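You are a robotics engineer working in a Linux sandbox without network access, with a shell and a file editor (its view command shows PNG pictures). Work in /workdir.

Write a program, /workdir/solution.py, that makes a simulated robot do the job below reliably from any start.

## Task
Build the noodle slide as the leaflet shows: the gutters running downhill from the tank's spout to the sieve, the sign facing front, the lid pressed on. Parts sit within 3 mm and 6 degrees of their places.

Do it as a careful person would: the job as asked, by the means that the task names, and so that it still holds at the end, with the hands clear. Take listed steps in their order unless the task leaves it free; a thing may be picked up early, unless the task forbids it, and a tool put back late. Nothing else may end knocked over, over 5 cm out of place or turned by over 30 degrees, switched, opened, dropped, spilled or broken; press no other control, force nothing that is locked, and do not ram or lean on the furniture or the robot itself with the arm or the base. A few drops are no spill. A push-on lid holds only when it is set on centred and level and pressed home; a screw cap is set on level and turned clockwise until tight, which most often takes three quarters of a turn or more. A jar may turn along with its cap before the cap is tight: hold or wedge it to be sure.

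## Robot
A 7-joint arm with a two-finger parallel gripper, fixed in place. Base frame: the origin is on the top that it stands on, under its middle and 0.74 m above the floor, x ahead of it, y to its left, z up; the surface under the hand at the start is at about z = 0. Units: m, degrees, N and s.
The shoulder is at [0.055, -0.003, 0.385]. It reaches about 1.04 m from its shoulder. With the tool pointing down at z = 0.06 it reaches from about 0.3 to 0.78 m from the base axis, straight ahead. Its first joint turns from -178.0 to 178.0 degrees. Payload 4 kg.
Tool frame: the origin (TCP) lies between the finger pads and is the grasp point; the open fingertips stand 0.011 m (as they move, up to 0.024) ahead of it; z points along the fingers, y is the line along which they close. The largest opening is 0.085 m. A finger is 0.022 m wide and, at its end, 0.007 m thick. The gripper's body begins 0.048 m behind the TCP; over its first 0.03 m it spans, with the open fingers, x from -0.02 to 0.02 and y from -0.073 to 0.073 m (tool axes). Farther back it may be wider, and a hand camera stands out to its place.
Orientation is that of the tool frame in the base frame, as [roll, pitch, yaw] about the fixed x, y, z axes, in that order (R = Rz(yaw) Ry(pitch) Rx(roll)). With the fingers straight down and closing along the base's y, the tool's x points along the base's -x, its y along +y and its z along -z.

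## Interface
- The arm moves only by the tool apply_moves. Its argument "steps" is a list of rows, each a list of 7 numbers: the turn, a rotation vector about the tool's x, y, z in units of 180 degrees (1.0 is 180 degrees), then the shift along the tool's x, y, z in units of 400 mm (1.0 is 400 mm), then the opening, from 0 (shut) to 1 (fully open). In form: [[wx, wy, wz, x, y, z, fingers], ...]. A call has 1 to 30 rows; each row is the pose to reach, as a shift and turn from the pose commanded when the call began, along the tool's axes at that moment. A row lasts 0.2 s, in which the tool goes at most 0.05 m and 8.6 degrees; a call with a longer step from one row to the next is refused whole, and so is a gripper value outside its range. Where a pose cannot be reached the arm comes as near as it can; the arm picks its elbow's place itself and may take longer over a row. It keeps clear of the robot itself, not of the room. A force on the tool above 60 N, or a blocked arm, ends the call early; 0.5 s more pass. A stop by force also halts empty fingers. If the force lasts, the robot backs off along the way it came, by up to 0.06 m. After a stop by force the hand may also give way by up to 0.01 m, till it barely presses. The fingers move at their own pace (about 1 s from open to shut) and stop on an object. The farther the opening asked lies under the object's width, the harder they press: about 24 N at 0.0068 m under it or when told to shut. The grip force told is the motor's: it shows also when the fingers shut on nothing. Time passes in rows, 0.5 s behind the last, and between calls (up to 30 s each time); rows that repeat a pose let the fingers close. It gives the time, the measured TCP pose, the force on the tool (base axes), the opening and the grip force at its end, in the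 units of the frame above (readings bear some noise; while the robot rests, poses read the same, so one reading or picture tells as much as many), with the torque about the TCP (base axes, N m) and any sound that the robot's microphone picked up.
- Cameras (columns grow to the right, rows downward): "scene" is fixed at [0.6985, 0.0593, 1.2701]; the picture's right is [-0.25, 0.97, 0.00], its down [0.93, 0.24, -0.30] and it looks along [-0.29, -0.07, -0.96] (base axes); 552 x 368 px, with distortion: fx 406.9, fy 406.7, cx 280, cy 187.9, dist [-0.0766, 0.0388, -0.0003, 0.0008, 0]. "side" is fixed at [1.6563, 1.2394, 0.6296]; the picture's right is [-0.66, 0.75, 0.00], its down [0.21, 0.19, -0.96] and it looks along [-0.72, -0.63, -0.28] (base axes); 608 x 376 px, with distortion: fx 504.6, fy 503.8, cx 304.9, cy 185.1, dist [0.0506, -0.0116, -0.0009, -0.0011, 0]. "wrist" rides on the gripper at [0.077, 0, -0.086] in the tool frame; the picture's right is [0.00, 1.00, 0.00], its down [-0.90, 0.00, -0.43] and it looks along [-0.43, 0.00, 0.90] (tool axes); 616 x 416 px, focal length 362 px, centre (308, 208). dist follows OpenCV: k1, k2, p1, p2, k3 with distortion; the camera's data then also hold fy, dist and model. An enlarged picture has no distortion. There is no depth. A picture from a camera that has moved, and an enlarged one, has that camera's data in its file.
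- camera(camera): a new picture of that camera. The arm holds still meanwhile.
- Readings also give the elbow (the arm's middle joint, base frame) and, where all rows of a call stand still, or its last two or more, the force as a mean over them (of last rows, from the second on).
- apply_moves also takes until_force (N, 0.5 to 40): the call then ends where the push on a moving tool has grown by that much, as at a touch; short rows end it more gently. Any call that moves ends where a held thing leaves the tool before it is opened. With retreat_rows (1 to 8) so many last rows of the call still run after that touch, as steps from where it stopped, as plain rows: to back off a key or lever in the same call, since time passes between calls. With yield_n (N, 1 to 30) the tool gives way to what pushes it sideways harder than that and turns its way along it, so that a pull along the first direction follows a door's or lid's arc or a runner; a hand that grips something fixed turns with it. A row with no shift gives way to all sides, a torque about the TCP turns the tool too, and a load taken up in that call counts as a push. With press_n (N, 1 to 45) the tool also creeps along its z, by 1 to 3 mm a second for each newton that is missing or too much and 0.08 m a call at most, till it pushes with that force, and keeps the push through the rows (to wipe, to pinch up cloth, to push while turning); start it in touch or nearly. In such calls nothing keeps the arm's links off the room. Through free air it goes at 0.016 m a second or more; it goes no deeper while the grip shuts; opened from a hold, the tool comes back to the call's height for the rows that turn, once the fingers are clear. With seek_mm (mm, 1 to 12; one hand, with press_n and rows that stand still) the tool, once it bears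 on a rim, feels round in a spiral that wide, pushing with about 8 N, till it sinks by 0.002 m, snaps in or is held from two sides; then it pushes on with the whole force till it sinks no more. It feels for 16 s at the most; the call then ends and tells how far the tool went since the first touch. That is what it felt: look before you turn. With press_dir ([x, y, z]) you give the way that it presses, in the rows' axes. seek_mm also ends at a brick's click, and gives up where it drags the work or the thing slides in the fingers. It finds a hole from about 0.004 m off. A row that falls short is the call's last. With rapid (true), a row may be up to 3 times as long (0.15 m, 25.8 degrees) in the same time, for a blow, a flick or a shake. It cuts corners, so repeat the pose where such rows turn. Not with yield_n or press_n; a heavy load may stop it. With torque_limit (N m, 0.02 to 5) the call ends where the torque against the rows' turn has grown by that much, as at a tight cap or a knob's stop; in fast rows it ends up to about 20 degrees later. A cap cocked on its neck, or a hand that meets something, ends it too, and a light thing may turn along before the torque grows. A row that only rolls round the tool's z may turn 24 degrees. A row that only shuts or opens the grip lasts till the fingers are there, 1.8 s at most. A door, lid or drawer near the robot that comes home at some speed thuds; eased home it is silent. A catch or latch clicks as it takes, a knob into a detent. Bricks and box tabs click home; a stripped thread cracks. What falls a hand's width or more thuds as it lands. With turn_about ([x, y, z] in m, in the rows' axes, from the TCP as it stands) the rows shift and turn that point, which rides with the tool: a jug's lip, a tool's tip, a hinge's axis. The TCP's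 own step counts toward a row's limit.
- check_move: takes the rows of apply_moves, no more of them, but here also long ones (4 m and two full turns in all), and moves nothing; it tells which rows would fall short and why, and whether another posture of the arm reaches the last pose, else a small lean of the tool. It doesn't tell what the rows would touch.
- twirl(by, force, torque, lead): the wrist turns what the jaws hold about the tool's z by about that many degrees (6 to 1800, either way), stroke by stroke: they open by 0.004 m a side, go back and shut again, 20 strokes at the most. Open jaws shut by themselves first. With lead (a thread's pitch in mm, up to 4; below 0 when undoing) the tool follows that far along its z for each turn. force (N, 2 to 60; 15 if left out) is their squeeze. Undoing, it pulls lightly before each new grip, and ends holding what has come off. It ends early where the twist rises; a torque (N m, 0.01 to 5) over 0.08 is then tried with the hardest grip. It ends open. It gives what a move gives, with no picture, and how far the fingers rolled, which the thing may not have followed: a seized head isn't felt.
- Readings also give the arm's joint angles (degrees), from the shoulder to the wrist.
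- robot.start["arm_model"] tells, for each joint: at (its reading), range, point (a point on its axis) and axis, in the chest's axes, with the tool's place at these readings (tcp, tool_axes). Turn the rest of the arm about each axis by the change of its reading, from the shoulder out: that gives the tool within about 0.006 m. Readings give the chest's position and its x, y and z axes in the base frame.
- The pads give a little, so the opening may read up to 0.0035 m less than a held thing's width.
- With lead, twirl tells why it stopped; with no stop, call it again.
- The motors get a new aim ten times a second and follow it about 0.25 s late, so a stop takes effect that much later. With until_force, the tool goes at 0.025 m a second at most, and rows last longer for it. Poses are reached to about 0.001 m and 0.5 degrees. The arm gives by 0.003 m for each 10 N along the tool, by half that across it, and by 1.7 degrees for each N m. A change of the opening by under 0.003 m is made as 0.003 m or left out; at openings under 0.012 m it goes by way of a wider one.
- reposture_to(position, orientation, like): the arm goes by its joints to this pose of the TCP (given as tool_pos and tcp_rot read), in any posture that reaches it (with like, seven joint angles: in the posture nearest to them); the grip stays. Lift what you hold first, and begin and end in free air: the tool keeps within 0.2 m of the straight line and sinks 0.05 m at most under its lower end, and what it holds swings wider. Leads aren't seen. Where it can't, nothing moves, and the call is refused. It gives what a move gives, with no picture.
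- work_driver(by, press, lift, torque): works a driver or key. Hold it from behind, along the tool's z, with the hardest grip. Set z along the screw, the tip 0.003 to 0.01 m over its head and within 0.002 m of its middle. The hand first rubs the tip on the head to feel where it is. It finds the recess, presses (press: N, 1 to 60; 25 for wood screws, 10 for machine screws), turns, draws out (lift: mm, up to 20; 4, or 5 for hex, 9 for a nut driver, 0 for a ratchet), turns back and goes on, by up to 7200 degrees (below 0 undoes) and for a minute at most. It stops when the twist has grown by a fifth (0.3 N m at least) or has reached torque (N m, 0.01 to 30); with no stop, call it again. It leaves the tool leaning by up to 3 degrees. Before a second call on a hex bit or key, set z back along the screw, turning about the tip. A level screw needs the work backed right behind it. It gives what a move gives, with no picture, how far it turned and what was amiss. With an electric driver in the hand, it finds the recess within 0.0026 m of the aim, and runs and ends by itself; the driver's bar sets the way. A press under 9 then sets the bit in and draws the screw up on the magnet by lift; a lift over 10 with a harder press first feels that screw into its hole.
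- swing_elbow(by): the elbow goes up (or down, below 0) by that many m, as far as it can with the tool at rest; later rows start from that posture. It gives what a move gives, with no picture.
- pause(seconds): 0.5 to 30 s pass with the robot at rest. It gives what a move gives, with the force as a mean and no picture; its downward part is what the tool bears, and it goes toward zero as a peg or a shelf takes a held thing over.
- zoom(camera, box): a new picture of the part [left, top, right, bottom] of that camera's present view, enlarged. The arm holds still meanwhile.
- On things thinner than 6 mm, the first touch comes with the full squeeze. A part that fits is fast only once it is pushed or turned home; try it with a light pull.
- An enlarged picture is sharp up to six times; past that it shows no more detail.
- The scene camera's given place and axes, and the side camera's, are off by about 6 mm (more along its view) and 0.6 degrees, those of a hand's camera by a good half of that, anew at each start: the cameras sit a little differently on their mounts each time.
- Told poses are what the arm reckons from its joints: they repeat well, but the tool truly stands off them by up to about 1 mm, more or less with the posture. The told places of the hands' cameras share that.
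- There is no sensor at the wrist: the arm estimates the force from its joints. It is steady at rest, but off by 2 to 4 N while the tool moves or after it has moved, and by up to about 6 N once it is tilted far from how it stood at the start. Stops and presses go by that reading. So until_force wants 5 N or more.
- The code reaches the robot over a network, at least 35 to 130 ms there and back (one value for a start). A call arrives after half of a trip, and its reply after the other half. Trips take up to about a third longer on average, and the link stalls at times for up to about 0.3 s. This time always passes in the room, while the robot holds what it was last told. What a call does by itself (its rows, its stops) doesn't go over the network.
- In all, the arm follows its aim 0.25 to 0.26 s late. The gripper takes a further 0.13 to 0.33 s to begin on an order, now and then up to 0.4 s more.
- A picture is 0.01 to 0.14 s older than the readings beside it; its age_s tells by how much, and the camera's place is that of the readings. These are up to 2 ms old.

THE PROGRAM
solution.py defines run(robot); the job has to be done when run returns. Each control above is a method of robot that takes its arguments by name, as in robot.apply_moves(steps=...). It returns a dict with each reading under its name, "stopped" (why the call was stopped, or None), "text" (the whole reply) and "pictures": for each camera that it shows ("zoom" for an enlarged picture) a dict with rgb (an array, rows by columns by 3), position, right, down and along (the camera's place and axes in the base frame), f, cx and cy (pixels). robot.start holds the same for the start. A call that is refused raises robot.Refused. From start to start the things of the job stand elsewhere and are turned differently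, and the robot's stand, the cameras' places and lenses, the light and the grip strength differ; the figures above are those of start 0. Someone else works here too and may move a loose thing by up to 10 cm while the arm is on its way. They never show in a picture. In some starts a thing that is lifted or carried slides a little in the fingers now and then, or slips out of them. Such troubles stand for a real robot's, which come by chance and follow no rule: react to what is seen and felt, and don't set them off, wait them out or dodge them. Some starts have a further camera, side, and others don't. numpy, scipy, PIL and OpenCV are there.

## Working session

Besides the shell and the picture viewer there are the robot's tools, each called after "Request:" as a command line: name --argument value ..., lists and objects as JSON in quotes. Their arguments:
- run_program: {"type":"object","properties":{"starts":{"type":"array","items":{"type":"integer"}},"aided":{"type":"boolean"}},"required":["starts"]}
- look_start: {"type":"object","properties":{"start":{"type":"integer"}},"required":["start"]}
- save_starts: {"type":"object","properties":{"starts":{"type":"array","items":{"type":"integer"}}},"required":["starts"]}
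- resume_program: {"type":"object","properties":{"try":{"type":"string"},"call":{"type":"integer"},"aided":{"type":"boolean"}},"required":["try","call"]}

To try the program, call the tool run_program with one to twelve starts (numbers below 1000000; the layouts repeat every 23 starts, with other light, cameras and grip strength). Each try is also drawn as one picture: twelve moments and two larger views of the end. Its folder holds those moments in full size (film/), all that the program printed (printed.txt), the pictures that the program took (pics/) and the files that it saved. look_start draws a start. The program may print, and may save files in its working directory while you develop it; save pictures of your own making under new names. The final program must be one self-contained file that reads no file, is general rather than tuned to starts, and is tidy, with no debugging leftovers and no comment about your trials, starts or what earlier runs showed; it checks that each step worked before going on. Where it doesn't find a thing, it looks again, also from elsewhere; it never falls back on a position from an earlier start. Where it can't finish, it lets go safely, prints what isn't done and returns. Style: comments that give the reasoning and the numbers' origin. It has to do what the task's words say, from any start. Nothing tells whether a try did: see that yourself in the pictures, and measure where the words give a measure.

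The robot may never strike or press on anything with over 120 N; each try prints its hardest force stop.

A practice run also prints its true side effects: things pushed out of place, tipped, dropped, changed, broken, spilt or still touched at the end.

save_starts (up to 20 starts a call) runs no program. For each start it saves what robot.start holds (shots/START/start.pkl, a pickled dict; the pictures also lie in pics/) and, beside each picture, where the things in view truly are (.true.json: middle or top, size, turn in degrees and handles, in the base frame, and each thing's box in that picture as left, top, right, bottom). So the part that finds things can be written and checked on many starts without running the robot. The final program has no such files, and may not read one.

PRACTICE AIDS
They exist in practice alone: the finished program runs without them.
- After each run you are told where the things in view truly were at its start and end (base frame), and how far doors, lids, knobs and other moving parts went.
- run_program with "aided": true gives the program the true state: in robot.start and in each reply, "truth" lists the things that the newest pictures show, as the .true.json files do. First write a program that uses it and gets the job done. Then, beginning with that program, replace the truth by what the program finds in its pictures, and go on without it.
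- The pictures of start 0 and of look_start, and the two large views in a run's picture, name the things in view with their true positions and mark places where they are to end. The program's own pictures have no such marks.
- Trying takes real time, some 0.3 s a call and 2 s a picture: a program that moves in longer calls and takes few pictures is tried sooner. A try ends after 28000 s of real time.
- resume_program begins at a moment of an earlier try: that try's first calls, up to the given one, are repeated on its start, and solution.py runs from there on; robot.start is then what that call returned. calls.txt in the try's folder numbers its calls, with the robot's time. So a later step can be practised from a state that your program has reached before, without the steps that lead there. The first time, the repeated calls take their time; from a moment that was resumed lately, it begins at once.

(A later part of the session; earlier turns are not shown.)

```bash
cd /workdir && cat src/h_arm.py src/i_bench.py
```

```text
# ------------------------------------------------------------------------ arm

class Trouble(Exception):
    """A step didn't go as planned."""


class Arm:
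    def __init__(self, robot):
        self.robot, self.opening = robot, 85
        self.load = None  # the thing in the fingers, posed in the tool frame
        self.spin = robot.start["joint angles"][6]
        self.note(robot.start)
        self.aim = self.tool  # the pose last commanded, from which the rows of a call count

    def call(self, control, **arguments):
        try:
            self.note(getattr(self.robot, control)(**arguments))
        except self.robot.Refused as refusal:
            raise Trouble(f"a move was refused: {refusal}") from refusal

    def note(self, reply):
        axes = Rotation.from_euler("xyz", reply["tcp_rot"], degrees=True).as_matrix()
        self.tool = pose(reply["tool_pos"], axes)
        self.spin = polar(self.tool, self.spin)[5]
        self.gap, self.stopped = reply["finger_gap"] / MM, reply["stopped"]

    @property
    def hand(self):
        gap = int(np.clip(round(self.gap), 0, 85))
        return hand_shape(gap, gap)

    def rows(self, poses, **options):
        """One call through these poses."""
        steps = np.array([twist(inverse(self.aim) @ frame) for frame in poses])
        steps = np.c_[steps[:, 3:] / np.pi, steps[:, :3] / 0.4, np.full(len(steps), self.opening / 85)]
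        self.call("apply_moves", steps=steps.round(6).tolist(), **options)
        # After a stop, or at the edge of its reach, the arm's aim is where it stands. Otherwise
        # what's left is mostly friction; taking over a third of it keeps errors from adding up.
        short = self.stopped or apart(poses[-1], self.tool)[0] > 4 * MM
        self.aim = self.tool if short else between(poses[-1], self.tool, 0.3)
        if self.load and self.gap < 1:
            raise Trouble("it has slipped out of the fingers")
        if self.stopped and not options:
            raise Trouble(self.stopped)

    def follow(self, poses, pace=0.035, **options):
        """Runs along the poses at up to `pace` a row, easing in and out of each call."""
        poses = [self.aim, *poses]
        effort = np.cumsum([0] + [max(distance / pace, angle / 6.5, 1e-6)
                                  for distance, angle in map(apart, poses, poses[1:])])
        bounds = np.linspace(0, effort[-1], 2 + int(effort[-1] / 24))
        for begin, end in zip(bounds, bounds[1:]):
            speeds = np.r_[0.3, 0.7, np.ones(max(int(np.ceil(end - begin)) - 2, 0)), 0.7, 0.3]
            marks = np.interp(begin + (end - begin) * np.cumsum(speeds) / speeds.sum(), effort, range(len(poses)))
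            index = np.minimum(marks.astype(int), len(poses) - 2)
            self.rows([between(poses[at], poses[at + 1], share) for at, share in zip(index, marks - index)],
                      **options)
            if self.stopped:
                return

    def go(self, target, pace=0.02):
        """Straight to the target, and again if the tool ends up beside it."""
        for allowed in (0.3, 1.2, 1.2):  # mm, and a third as many degrees
            distance, angle = apart(self.tool, target)
            if distance < allowed * MM and angle < allowed / 3:
                return
            self.follow(line(self.aim, target), pace)
        if apart(self.tool, target)[0] > 3 * MM:
            raise Trouble("the arm doesn't get there")

    def feel(self, target, force, pace):
        """Straight towards the target till the tool meets `force`; tells whether it did."""
        start = self.aim
        self.follow(line(start, target), pace, until_force=force)
        if self.stopped:  # the aim then stays on the line, as far along as the tool got
            way = (target - start)[:3, 3]
            self.aim = between(start, target, (self.tool - start)[:3, 3] @ way / (way @ way))
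        return bool(self.stopped)

    def seek(self, force):
        """Feels round on a rim for the opening below, and pushes the load into it."""
        down = self.aim[:3, :3].T @ -UP
        self.rows([self.aim] * 3, press_n=force, seek_mm=4, press_dir=down.round(4).tolist())
        self.aim = self.tool

    def travel(self, target, things, area, lowest=0.0):
        legs = route(self.aim, target, self.spin, self.hand, self.load, Obstacles(things), area, lowest)
        if legs is None:
            raise Trouble("there is no clear way")
        for leg in legs:
            if len(leg) > 1:
                self.follow(leg, 0.025 if self.load else 0.035)
                if apart(self.tool, leg[-1])[0] > 0.02:
                    raise Trouble("the arm doesn't get there")
        self.go(target)

    def set_fingers(self, opening):
        if opening != self.opening:
            self.opening = opening
            self.rows([self.aim] * 3)


# --------------------------------------------------- what is where on the table

# Tool poses, as for unpolar, whose pictures together cover the table from right to left.
SURVEY = [(-48, 0.37, 0.51, -7, -19, -22), (-35, 0.37, 0.5, 2, -8, 15), (0, 0.2, 0.51, 0, -20, 0),
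          (27, 0.36, 0.44, -4, 3, 48), (50, 0.38, 0.52, -5, -14, -20), (82, 0.38, 0.52, -3, -15, -12)]
# Large and plain things first: what they explain can't then be mistaken for a small thing.
PARTS = [POLES[6], POLES[5], POLES[4], POLES[3], *[GUTTER] * 5, TUB, SIEVE, TANK, POLES[2], POLES[1],
         SIGN, CUP, CUP, LID]
MOUNT_ERROR = (3, 3, 6, 0.4, 0.4, 0.4)  # as stated for the hand camera
NARROW, WIDE = (1.8, 1.5, 1, 1), (7, 5, 3.5, 2.5, 2, 1.5, 1)  # how far edges are sought, in mm
# A model in its right place has 0.65 to 0.9 of its edges borne out, in a wrong place up to 0.3.
SURE, LIKELY = 0.55, 0.35


def lookalikes(thing):
    """Its pose, and those turned about its axis that are easily confused with it."""
    angles = {1: (0, 180), 4: (0, 30, 60)}.get(thing.shape.turns, (0,))
    return [thing.pose @ turn("z", angle) for angle in (range(0, 360, 20) if thing.shape is TANK else angles)]


def merit(thing, views, scene):
    """How well a pose fits, by its edges and a little by the colours inside them."""
    colours = []
    for view in views:
        corners = view.project(apply(thing.pose, thing.shape.vertices))
        low, high = np.clip([corners.min(0), corners.max(0)], 0, view.size)
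        pixels = low + (high - low) * (np.mgrid[:30, :30].reshape(2, -1).T + 0.5) / 30
        _, colour, owner = view.render(scene, pixels)
        colours.append(view.evidence(pixels, colour)[(owner == scene.index(thing)) & view.shows(pixels)])
    colours = np.concatenate(colours)
    return agreement(thing, views, scene)[0] + 0.1 * (colours.mean() if len(colours) else -5)


class Bench:
    """The things on the table, and the ways of looking for them."""

    def __init__(self, robot):
        self.robot, self.arm, self.mount = robot, Arm(robot), np.eye(4)
        self.camera_in_tool = inverse(self.arm.tool) @ View(robot.start["pictures"]["wrist"], None, None).told
        self.things, self.tone, self.area = [Thing(STAND)], np.zeros(3), WORK_AREA
        self.table = self.board = self.rack = None

    def without(self, *these):
        return [thing for thing in self.things if thing not in these]

    def parts(self, shape=None):
        return [thing for thing in self.things if thing.shape in ([shape] if shape else PARTS)]

    def missing(self):
        return [shape for at, shape in enumerate(PARTS) if PARTS[:at].count(shape) >= len(self.parts(shape))]

    def look(self):
        view = View(self.robot.camera(camera="wrist")["pictures"]["wrist"], None, self.mount)
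        # The told place of the camera has an offset of its own; the tool's reading hasn't.
        view.told = self.arm.tool @ self.camera_in_tool
        view.hand = Thing(self.arm.hand, self.arm.tool)
        return view.balance(self.tone)

    def sweep(self):
        """Pictures of the whole table from high up, starting at the nearer end."""
        arm, views = self.arm, []
        for numbers in SURVEY[::1 if arm.tool[1, 3] < 0 else -1]:
            arm.travel(unpolar(*numbers), self.things, self.area, lowest=0.44)
            views.append(self.look())
        return views

    def views_of(self, point, distance, spins, lowest=0.0):
        """Pictures of `point` from that far, with the hand spun about so; fewer where it has no room."""
        tools = np.array([pose(point) @ turn("z", heading) @ turn("x", 180) @ turn("y", pitch)
                          @ shift(*-apply(self.camera_in_tool, (distance + more) * UP))
                          for more in (0, 0.07, 0.14, 0.21) for heading in range(0, 360, 15)
                          for pitch in (0, -15, 15, -30, 30)])
        farther = np.linalg.norm(tools[:, :3, 3] - point, axis=1) * 8
        obstacles, views = Obstacles(self.things), []
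        for spin in spins:
            costs = strain(tools) + np.abs(polar(tools)[:, 5] - spin) / 30 + farther
            for tool in tools[np.argsort(costs)[:np.isfinite(costs).sum()]]:
                if tool[2, 3] >= lowest and obstacles.gaps(tool, self.arm.hand).min() > 0.025:
                    self.arm.travel(tool, self.things, self.area, lowest)
                    views.append(self.look())
                    break
        return views

    def refine(self, thing, views, spread, guesses=(), doubt=None, axes=np.eye(3)):
        """Fits a known thing anew and tells how well it fits.

        It is sought close to its pose, then more widely round each guess, with the spread `doubt`.
        """
        fit([thing], views, self.things, spread, NARROW, axes)
        if guesses:
            options = [(merit(thing, views, self.things) + 0.03, thing.pose)]  # a guess must do clearly better
            for thing.pose in guesses:
                fit([thing], views, self.things, doubt or spread, WIDE, axes)
                options.append((merit(thing, views, self.things), thing.pose))
            best = max(options, key=lambda option: option[0])
            thing.pose = best[1]
            if best is not options[0]:
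                fit([thing], views, self.things, doubt or spread, WIDE[2:], axes)
        return agreement(thing, views, self.things)[0]

    def rack_seats(self, shape):
        spots = [RACK_SIGN_HOLE] if shape is SIGN else RACK_HOLES if shape.turns == 4 else []
        return [Seat(self.rack, frame, TENON) for spot in spots if self.rack
                for frame in alike(shape, at_mm(*spot, RACK_TOP - TENON))]

    def search(self, shape, views, ways, spread, reaches, guesses=()):
        """The thing of this shape that the views show best, with its merit and agreement."""
        options = []
        for score, frame in [*candidates(shape, ways, views, self.things, self.area, 5),
                             *((1, guess) for guess in guesses)]:
            holes = [seat.pose for seat in self.rack_seats(shape) if apart(seat.pose, frame)[0] < 0.017]
            if holes and lean(frame) < 5:
                frame = min(holes, key=lambda hole: apart(hole, frame)[1])
            thing = Thing(shape, frame)
            fit([thing], views, self.things + [thing], spread, reaches)
            thing.fallen = spread is ANYHOW
            options.append((merit(thing, views, self.things + [thing]) + 0.1 * score, thing))
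        quality, thing = max(options, key=lambda option: option[0], default=(-1, None))
        return quality, thing and agreement(thing, views, self.things + [thing])[0], thing

    def find(self, shape, views, guesses=(), fallen=False, reaches=(6, 4, 2.5)):
        """Adds the thing of this shape if the views show one: as it is laid out, or else lying anyhow."""
        ways = [np.eye(4), *lying_ways(shape)]
        stages = [(resting(shape, ways if shape is SIGN else ways[:1]), RESTING, reaches, guesses)]
        if fallen:
            leaning = [turn(axis, angle) @ way for way in ways for axis in "xy" for angle in (-25, 25)]
            stages += [(resting(shape, ways, (0, BOARD_TOP)), ANYHOW, (12, 9, 6, 4, 3, 2), guesses),
                       (resting(shape, leaning, (0, BOARD_TOP)), ANYHOW, (12, 9, 6, 4, 3, 2)),
                       (resting(shape, ways, range(55, 300, 30)), ANYHOW, (12, 9, 6, 4, 3, 2))]
        best = -1, 0, None
        for stage in stages:
            best = max(best, self.search(shape, views, *stage), key=lambda option: option[0])
            if best[1] > SURE:
                break
        if best[1] < LIKELY and shape in PARTS or not best[2]:
            return None
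        self.things.append(best[2])
        return best[2]

    def find_board(self, views):
        options = []
        for _, frame in candidates(BOARD, [np.eye(4)], views, self.things, self.area, 3):
            board, self.mount[:] = Thing(BOARD, frame), np.eye(4)
            fit([board], views, self.things + [board], reaches=(12, 8, 5, 3), mount=MOUNT_ERROR)
            options.append((agreement(board, views, self.things + [board])[0], board, self.mount.copy()))
        if not options:
            raise Trouble("the board isn't to be seen")
        _, self.board, self.mount[:] = max(options, key=lambda option: option[0])
        self.things.append(self.board)

    def survey(self):
        """Finds everything for the first time, and measures how the camera sits on its mount."""
        views = self.sweep()
        self.tone = table_tone(views)
        self.area = find_table([view.balance(self.tone) for view in views])
        (back, right), (front, left) = self.area / MM
        self.table = Thing(Shape("table").block((front - back) / 2, (left - right) / 2, -30, 0, TABLE,
                                                at_mm((front + back) / 2, (left + right) / 2)).finish())
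        wall = Thing(Shape("wall").block(100, 2000, -700, 2000, UNKNOWN).finish(), at_mm(back - 115))
        self.things = [Thing(STAND), self.table, wall]  # the table stands against the wall
        self.find_board(views)
        self.find(LEAFLET, views, reaches=(15, 10, 6, 3))
        self.rack = self.find(RACK, views)
        for shape in PARTS:
            self.find(shape, views)
        if self.rack:  # which way round it stands shows once its poles are known
            self.refine(self.rack, views, RESTING, lookalikes(self.rack))
        # Close pictures with the hand turned three ways tell the mount's shift from its tilt.
        views += self.views_of(self.board.middle, 0.2, (0, -100, 100))
        fit([self.board], views, self.things, reaches=(6, 4, 2.5, 1.5, 1, 1), mount=MOUNT_ERROR)
        for thing in self.parts() + [self.rack] * bool(self.rack):
            fit([thing], views, self.things, reaches=(4, 2.5, 1.5))

    def inspect(self, thing, views):
        """Fits a thing that may lie anyhow to these and to two closer pictures; tells how well."""
        views = views + self.views_of(thing.middle, max(0.2, 1.8 * thing.shape.radius), (-60, 60))
        guesses = lookalikes(thing)
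        if thing.shape.turns == 4:  # a pole's rings look alike
            guesses += [thing.pose @ at_mm(z=along) for along in (-40, -20, 20, 40)]
        return self.refine(thing, views, ANYHOW if thing.fallen else RESTING, guesses)
```

```bash
cd /workdir && cat src/j_job.py dev/hook.py
```

```text
# -------------------------------------------------------------------- the job

# Spreads, as for `fit`. Along the tool's axes, a load sits as it was taken, or has slid between the pads.
HELD, SLID = (0.7, 1, 0.5, 0.7, 0.7, 2), (6, 1.5, 6, 2, 6, 6)
LEANING, SEATED = (10, 10, 1.5, 2, 2, 10), (1, 1, 1, 0.5, 0.5, 2)
TRIES = 7  # troubles that one step may have


class Step:
    """One part's place: in the frame of the part that carries it, and how deep it goes in (mm)."""

    def __init__(self, shape, where, base, frame, depth):
        self.shape, self.where, self.base, self.frame, self.depth = shape, where, base, frame, depth
        self.part, self.troubles = None, []


def on_top(pole):
    return shift(z=pole.height - TENON * MM)


def leaflet_steps():
    cups = [Step(CUP, "in its ring", None, at_mm(*ring, BOARD_TOP), 6) for ring in CUP_RINGS]
    tub = Step(TUB, "in its ring", None, at_mm(*TUB_RING, BOARD_TOP), 6)
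    sieve = Step(SIEVE, "in the tub", tub, at_mm(z=14), 22)
    poles = {rings: Step(POLES[rings], "in its hole", None, at_mm(*hole, BOARD_TOP - TENON), TENON)
             for rings, hole in POLE_HOLES.items()}

    def on_pole(shape, rings, downhill):
        frame = on_top(POLES[rings]) @ turn("z", downhill)
        return Step(shape, f"on the {rings}-ring pole", poles[rings], frame, TENON)

    gutters = [on_pole(GUTTER, rings, downhill) for rings, downhill in enumerate((180, 180, -90, 0, 0), 1)]
    tank = on_pole(TANK, 6, 0)
    sign = Step(SIGN, "in its hole", None, at_mm(*SIGN_HOLE, BOARD_TOP - TENON), TENON)
    lid = Step(LID, "pressed on the tank", tank, at_mm(z=73), 7)
    return [*cups, tub, sieve, *poles.values(), *gutters, tank, sign, lid]


class Job(Bench):
    def __init__(self, robot):
        super().__init__(robot)
        self.steps = leaflet_steps()
        self.held, self.grip = None, None
        self.board_home = None  # the board's pose as measured from many sides

    def built(self):
        return [step.part for step in self.steps if step.part]

    def seats(self, step):
        carrier = step.base.part if step.base else self.board
        return [Seat(carrier, frame, step.depth) for frame in alike(step.shape, step.frame) if carrier]

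    def spare_seats(self, thing):
        """Free places where a part can be put down for a new grip; upright ones cost least."""
        shape, seats = thing.shape, self.rack_seats(thing.shape)
        if shape in (GUTTER, TANK):
            seats += [Seat(pole, on_top(pole.shape) @ turn("z", yaw), TENON, 1) for pole in self.built()
                      if pole.shape.turns == 4 for yaw in range(0, 360, 90)]
        if shape is SIGN:
            seats += [Seat(self.board, at_mm(*SIGN_HOLE, BOARD_TOP - TENON) @ turn("z", yaw), TENON)
                      for yaw in (90, 270)]
        ways = lying_ways(shape)
        if shape is not SIGN and shape.turns != 4:  # let go with a lean of 20 degrees, the others right themselves
            ways += [turn("x", angle) for angle in ((0, -20, 20) if shape.turns else (0, 20))]
        for spot in self.free_spots(thing):
            seats += [Seat(self.table, shift(*spot) @ turn("z", yaw) @ way, 0, 0.5 + lean(way) / 30)
                      for way in resting(shape, ways) for yaw in range(0, 360, 30)]
        others = {carrier: Obstacles(self.without(thing, carrier)) for carrier in {seat.carrier for seat in seats}}
        return [seat for seat in seats if others[seat.carrier].part_gaps(shape, seat.pose).min() > 4 * MM]

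    def free_spots(self, thing):
        """The three roomiest places on the table that are well within reach."""
        others, spots = Obstacles(self.without(thing, self.table)), []
        grid = itertools.product(*(np.arange(low + 0.1, high - 0.1, 0.02) for low, high in self.area.T))
        rooms = {spot: others.ball_gaps(np.array([[*spot, 0.02]]), np.array([0.13])).min()
                 for spot in grid if 0.32 < np.linalg.norm(spot - SHOULDER[:2]) < 0.6}
        for spot in sorted(rooms, key=rooms.get, reverse=True):
            if len(spots) < 3 and all(np.linalg.norm(np.subtract(spot, other)) > 0.15 for other in spots):
                spots.append(spot)
        return spots

    def best_plan(self, thing, start, seats):
        """(cost, grip, seat, start), or None; of a pole, either end may be the top."""
        upright = lean(start) < 10 and not thing.fallen
        choices = grips(thing.shape) if upright else spare_grips(thing.shape)
        found = [(*plan, frame) for frame in either_end_up(thing.shape, start) if lean(frame) < 150 or not upright
                 for plan in itertools.islice(plans(thing.shape, frame, choices, seats, self.without(thing)), 1)]
        return min(found, key=lambda plan: plan[0], default=None)

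    def choose(self, step):
        """A part, its grip and the seats to take it to: its place or, failing that, one on the way."""
        loose, goals = [thing for thing in self.parts(step.shape) if thing not in self.built()], self.seats(step)
        if not loose:
            raise Trouble("it isn't to be found")
        direct = [(*plan, thing) for thing in loose if (plan := self.best_plan(thing, thing.pose, goals))]
        if direct:
            _, grip, _, start, thing = min(direct, key=lambda plan: plan[0])
            thing.pose = start
            return thing, grip, goals
        for thing in loose:
            seats = self.spare_seats(thing)
            for _ in range(8):
                if not (plan := self.best_plan(thing, thing.pose, seats)):
                    break
                _, grip, seat, start = plan
                if lean(seat.pose) < lean(start) - 45 or self.best_plan(thing, seat.pose, goals):
                    thing.pose = start
                    return thing, grip, [seat]
                seats.remove(seat)
        raise Trouble("there is no way to take hold of it")

    def pick(self, thing, grip, needed):
        """Takes the part, unless a close look shows it too far off for this grip; tells which."""
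        arm, spread = self.arm, LEANING if thing.fallen else RESTING
        self.grip = grip
        arm.set_fingers(grip.opening)
        arm.travel(thing.pose @ grip.pose @ shift(z=-HOVER), self.things, self.area)
        before = thing.pose
        if self.refine(thing, [self.look()], spread, lookalikes(thing)) < needed:
            thing.pose = before
            raise Trouble("it isn't where it was")
        thing.pose = nearest_alike(thing.shape, thing.pose, before)
        distance, angle = apart(before, thing.pose)
        if distance > 6 * MM or angle > 12:
            return False
        tool = thing.pose @ grip.pose
        arm.go(tool @ shift(z=-HOVER))
        if arm.feel(tool, 8, 0.005):
            raise Trouble("the hand touched something on its way in")
        before = thing.pose
        quality = self.refine(thing, [self.look()], spread, [before])
        thing.pose = nearest_alike(thing.shape, thing.pose, before)
        if quality < needed or apart(before, thing.pose)[0] > 4 * MM:
            raise Trouble("it has moved")
        arm.set_fingers(0)
        if not grip.width - 5 < arm.gap < grip.width + 4 or arm.gap < 1:
            raise Trouble("the fingers didn't close on it")
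        self.held = thing
        # The pads draw the part in to their middle.
        load = inverse(arm.tool) @ thing.pose
        arm.load = Thing(thing.shape, shift(y=-(load @ grip.pose)[1, 3]) @ load)
        arm.go(raised(arm.aim, 0.03), 0.008)
        return True

    def check_load(self):
        """Measures how the part sits in the fingers; returns the picture."""
        view, arm, thing = self.look(), self.arm, self.held
        thing.pose = before = arm.tool @ arm.load.pose
        quality = self.refine(thing, [view], HELD, axes=arm.tool[:3, :3])
        # It may have slid down, or swung about the line between the pads.
        for enough, drops, pitches in ((0.8, (0, 5, 10, 16), (0, -6, 6)), (0.6, range(0, 45, 7), (0, -15, 15, -30, 30))):
            if quality < enough:
                guesses = [raised(arm.tool @ turn("y", pitch) @ arm.load.pose, -drop * MM)
                           for drop in drops for pitch in pitches]
                quality = self.refine(thing, [view], HELD, guesses, SLID, arm.tool[:3, :3])
        if quality < LIKELY:
            raise Trouble("it isn't in the fingers as it was")
        thing.pose = nearest_alike(thing.shape, thing.pose, before)
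        arm.load.pose = inverse(arm.tool) @ thing.pose
        return view

    def move_board(self, frame, riders):
        for part in riders:
            part.pose = frame @ inverse(self.board.pose) @ part.pose
        self.board.pose = frame

    def check_carrier(self, carrier, view):
        """Fits what carries a seat to the picture that shows the load, so that the camera's errors cancel."""
        if carrier is self.rack:
            self.refine(carrier, [view], SEATED)
        elif carrier is not self.table:
            self.move_board(self.board_home, self.built())
            poles = [part for part in self.built() if part.shape.turns == 4]
            fit([self.board, *poles], [view], self.things, (2, 2, 0.5, 0.1, 0.1, 0.5), (4, 2.5, 1.5, 1))
            fitted, self.board.pose = self.board.pose, self.board_home
            self.move_board(fitted, [part for part in self.built() if part not in poles])
            if carrier.shape in (TUB, TANK):  # these have play, and show round the load
                self.refine(carrier, [view], SEATED)

    def seat_for_load(self, seats):
        """The best of the seats for the load as it now sits in the hand."""
        grip = Grip(inverse(self.arm.load.pose), self.grip.width, self.release_opening(), 0)
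        for _, _, seat in plans(self.held.shape, None, [grip], seats, self.without(self.held)):
            return seat
        raise Trouble("the hand can't put it there as it holds it")

    def release_opening(self):
        return min(round(self.grip.width) + 8, self.grip.opening)

    def release(self):
        arm = self.arm
        arm.load = self.held = None
        arm.set_fingers(self.release_opening())
        arm.go(arm.aim @ shift(z=-HOVER), 0.012)

    def put(self, seats):
        arm, thing = self.arm, self.held
        self.check_load()
        seat = self.seat_for_load(seats)
        above = (seat.depth + 6) * MM
        # It stops short by more than the part is likely to have slid on the way.
        arm.travel(raised(seat.pose, above + 0.022) @ inverse(arm.load.pose), self.without(thing), self.area)
        for attempt in range(4):
            for _ in range(4):
                self.check_carrier(seat.carrier, self.check_load())
                tool = self.seat_for_load([seat]).pose @ inverse(arm.load.pose)
                distance, angle = apart(raised(seat.pose, above), thing.pose)
                arm.go(raised(tool, above))
                if distance < 2 * MM and angle < 1:
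                    break
            if self.push_home(seat, tool, seek=attempt > 0):
                break
            arm.go(raised(tool, above + 0.005), 0.008)
        else:
            raise Trouble("it doesn't go in")
        self.release()
        view, thing.pose, thing.fallen = self.look(), seat.pose, False
        if seat.carrier is self.table:
            raise Trouble("it was put down for a new grip")
        self.check_carrier(seat.carrier, view)
        thing.pose = seat.pose
        if self.refine(thing, [view], SEATED) < LIKELY or not is_at(thing, seat.pose):
            raise Trouble("it isn't in its place")
        thing.pose = seat.pose

    def push_home(self, seat, tool, seek):
        """Lowers the load till it bears on something; tells whether the hand got as far as `tool`."""
        def short():
            return (arm.tool[2, 3] - tool[2, 3]) / MM

        arm, pegged = self.arm, seat.depth == TENON
        force = 14 if pegged else 8  # a peg's taper needs a push to draw it in
        arm.feel(raised(tool, -0.012), force, 0.002)
        if self.held.shape is LID and seat.depth:
            arm.feel(raised(tool, -0.025), 35, 0.002)  # push fits take up to 30 N
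        elif seek and short() > 2.5 and seat.depth:
            arm.seek(force)
        return short() < (4 if pegged else 2.5) or not seat.depth

    def do(self, step):
        needed = LIKELY if step.troubles.count("it isn't where it was") > 1 else SURE
        for _ in range(5):
            thing, grip, seats = self.choose(step)
            if self.pick(thing, grip, needed):
                self.put(seats)
                if is_at(thing, self.seats(step)[0].pose):
                    step.part, thing.pose = thing, self.seats(step)[0].pose
                    return
        raise Trouble("it keeps moving")

    def empty_hand(self):
        """Puts down what the hand may still hold, at a free place if it can, and backs off."""
        arm = self.arm
        arm.call("pause", seconds=3)  # what is falling comes to rest
        if self.held and arm.gap >= 1:
            with contextlib.suppress(Trouble):
                self.put(self.spare_seats(self.held))
        if self.held and arm.gap >= 1:
            with contextlib.suppress(Trouble):
                arm.feel(raised(arm.aim, -arm.tool[2, 3]), 8, 0.005)
            self.release()
        elif self.held:
            self.things.remove(self.held)
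            arm.load = self.held = None
        elif Obstacles(self.things).gaps(arm.tool, arm.hand).min() < 0.01:
            arm.set_fingers(self.grip.opening)
            arm.go(arm.aim @ shift(z=-HOVER), 0.012)

    def take_stock(self):
        """Looks over the whole table again, finds what has moved, and notes which steps are done."""
        views = self.sweep()
        self.move_board(self.board_home, self.built())
        gone = []
        for thing in self.parts():
            share, count = agreement(thing, views, self.things)
            if share < SURE and count > 30:
                gone.append(thing)
        self.things = self.without(*gone)
        for shape in self.missing():
            guesses = [thing.pose for thing in gone if thing.shape is shape]
            guesses += [seat.pose for step in self.steps if step.shape is shape for seat in self.seats(step)[:1]]
            thing = self.find(shape, views, guesses, fallen=True)
            if thing and self.inspect(thing, views) < LIKELY:
                self.things.remove(thing)
        for step in self.steps:
            step.part = next((thing for seat in self.seats(step)[:1] for thing in self.parts(step.shape)
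                              if is_at(thing, seat.pose)), None)
            if step.part:
                step.part.pose, step.part.fallen = self.seats(step)[0].pose, False

    def build(self):
        self.survey()
        self.board_home = self.board.pose
        checked = not self.missing()
        while True:
            step = next((step for step in self.steps if not step.part), None)
            if step and len(step.troubles) >= TRIES:
                return
            try:
                if step and checked:
                    self.do(step)
                    checked = step is not self.steps[-1]
                elif checked:
                    return
                else:
                    self.empty_hand()
                    self.take_stock()
                    checked = True
            except Trouble as trouble:
                (step or self.steps[-1]).troubles.append(str(trouble))
                checked = False


def is_at(thing, frame):
    """Whether a part sits in this place, a little closer than the job's 3 mm and 6 degrees."""
    return any(distance < 2.7 * MM and angle < 5 for end in either_end_up(thing.shape, thing.pose)
               for distance, angle in [apart(nearest_alike(thing.shape, end, frame), frame)])


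def run(robot):
    job = Job(robot)
    job.build()
    for step in job.steps:
        if not step.part:
            print(f"Not done: the {step.shape.name} {step.where}.", *step.troubles[-1:])


# ===== development harness
import pickle as _pk, time as _tm, traceback as _tb
_LOG=open('log.txt','w'); _STATE=[]; _N=[0]; _JOB=[None]; _TRUTH=[None]
np.set_printoptions(precision=4,suppress=True,linewidth=200)
def log(*a): print(*a,file=_LOG,flush=True)
def _fmt(T):
    t=twist(T); return '['+' '.join(f'{x*1e3:.1f}' for x in t[:3])+' | '+' '.join(f'{x:.1f}' for x in np.degrees(t[3:]))+']'
def _delta(a,b):
    return '['+' '.join(f'{x*1e3:.1f}' for x in (b-a)[:3,3])+' | '+' '.join(f'{x:.1f}' for x in np.degrees(Rotation.from_matrix(b[:3,:3]@a[:3,:3].T).as_rotvec()))+']'
_TN={'board':'slide board','gutter':'bamboo gutter','tub':'wooden tub','sieve':'noodle sieve','cup':'dipping cup'}
_TN.update({f'{k+1}-ring pole':w+' ring bamboo pole' for k,w in enumerate('one two three four five six'.split())})
def _err(th):
    c=[t for t in _TRUTH[0] or [] if t['name']==_TN.get(th.shape.name)]
    if not c: return ''
    t=min(c,key=lambda t:np.linalg.norm(th.middle-t['centre'])); yaw=np.degrees(np.arctan2(th.pose[1,0],th.pose[0,0]))-t['yaw']; n=th.shape.turns
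    return f" TRUE-err {np.round((th.middle-t['centre'])*1e3,1)} yaw {wrap(yaw*n)/n if n else 0:.1f} tilt {t['tilt']}"
class _Proxy:
    def __init__(s,r): s.r=r; s.start=r.start; s.Refused=r.Refused
    def __getattr__(s,name):
        def call(**kw):
            _N[0]+=1; r=getattr(s.r,name)(**kw)
            if r.get('truth'): _TRUTH[0]=r['truth']
            if name=='apply_moves':
                extra=[l for l in r['text'].split('\n') if not l.startswith(('joints allow','chest','mean force','time:','tool_pos','tcp_rot','contact_force','moment','finger_gap','grip_force','joint angles','elbow'))]
                log(f"  #{_N[0]} t={r['time']} n={len(kw['steps'])}",{k:v for k,v in kw.items() if k!='steps'} or '',r['tool_pos'],'F',r['contact_force'],'gap',r['finger_gap'],'q',np.round(r['joint angles']).astype(int),(r['stopped'] or '')[:40],' '.join(x for x in extra if x!=r['stopped'])[:300])
            else: log(f'  #{_N[0]} {name}',r['text'][:400] if name=='check_move' else '')
            return r
        return call
def _wrap(cls,name,after=None,before=None):
    f=getattr(cls,name,None)
    if f is None: return
    def g(self,*a,**k):
        pre=before(self,*a,**k) if before else None
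        try: r=f(self,*a,**k)
        except Trouble as e:
            if not getattr(e,'logged',0): log('!! TROUBLE in',name,e); print('T',_N[0],name,str(e)[:40]); e.logged=1
            raise
        if after: after(self,r,pre,*a,**k)
        return r
    setattr(cls,name,g)
def _snap(s): return dict(things=[(t.shape.name,t.pose.copy()) for t in s.things],mount=s.mount.copy(),tone=s.tone,area=s.area)
def _looked(s,v,pre):
    if _STATE: _STATE[-1]['after']=pre
    _STATE.append(dict(call=_N[0],told=v.told,tool=s.arm.tool,gap=s.arm.gap,load=s.arm.load and (s.arm.load.shape.name,s.arm.load.pose),before=pre,fits=[]))
_wrap(Bench,'look',_looked,_snap)
def _refined(s,r,pre,th,views,*a,**k):
    log('   refine',th.shape.name,f'q={r:.2f}',_delta(pre,th.pose),_err(th))
    if len(views)==1 and (not _STATE[-1]['fits'] or _STATE[-1]['fits'][0][0]==th.shape.name): _STATE[-1]['fits'].append((th.shape.name,pre,th.pose.copy(),r))
_wrap(Bench,'refine',_refined,lambda s,th,*a,**k:th.pose.copy())
_wrap(Bench,'find',lambda s,r,pre,sh,*a,**k:log('   find',sh.name,r and _fmt(r.pose)))
_wrap(Bench,'survey',lambda s,r,pre:log('SURVEY mount',_fmt(s.mount),'tone',s.tone,'area',s.area.ravel(),'board',_fmt(s.board.pose),_err(s.board),'cpu',round(_tm.process_time())))
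_wrap(Job,'check_carrier',lambda s,r,pre,c,v,*a:log('   board',_delta(s.board_home,s.board.pose),'agree %.2f %d'%agreement(s.board,[v],s.things)))
_wrap(Job,'pick',None,lambda s,th,g,*a:log(' PICK',th.shape.name,_fmt(th.pose),'opening',g.opening,'polar',polar(th.pose@g.pose).round(2)))
_wrap(Job,'put',None,lambda s,seats:log(' PUT',s.held.shape.name,'on',seats and seats[0].carrier.shape.name,len(seats)))
_wrap(Job,'take_stock',lambda s,*a:log('NOTE stock done',len(s.built()),'missing',[x.name for x in s.missing()],'cpu',round(_tm.process_time())),lambda s:log(' STOCK'))
_wrap(Job,'empty_hand'); _wrap(Arm,'seek',lambda s,*a:log('NOTE seek',s.stopped))
_wrap(Bench,'search',lambda s,r,pre,sh,v,w,sp,*a:log('NOTE search',sh.name,len(w),'merit %.2f agree %.2f'%(r[0],r[1] or 0),r[2] and _fmt(r[2].pose),_err(r[2]) if r[2] else '') if s.board_home is not None else None)
_wrap(Job,'do',None,lambda s,st:log('STEP',st.shape.name,st.where,'cpu',round(_tm.process_time())))
_wrap(Arm,'feel',lambda s,r,pre,t,*a,**k:log('   feel',r,'left',_delta(t,s.tool)))
_wrap(Arm,'go',lambda s,r,pre,t,*a,**k:log('   at',_delta(t,s.tool)) if apart(t,s.tool)[0]>.0003 else None)
_wrap(Arm,'travel')
_wrap(Job,'__init__',lambda s,*a:_JOB.__setitem__(0,s))
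_run=run
def run(robot):
    try: _run(_Proxy(robot))
    except Exception as e: log(_tb.format_exc()); print('EXC',_N[0],repr(e)[:150])
    finally:
        if _STATE: _STATE[-1]['after']=_snap(_JOB[0])
        _pk.dump(_STATE,open('state.pkl','wb')); print('calls',_N[0],'cpu',round(_tm.process_time()))
```

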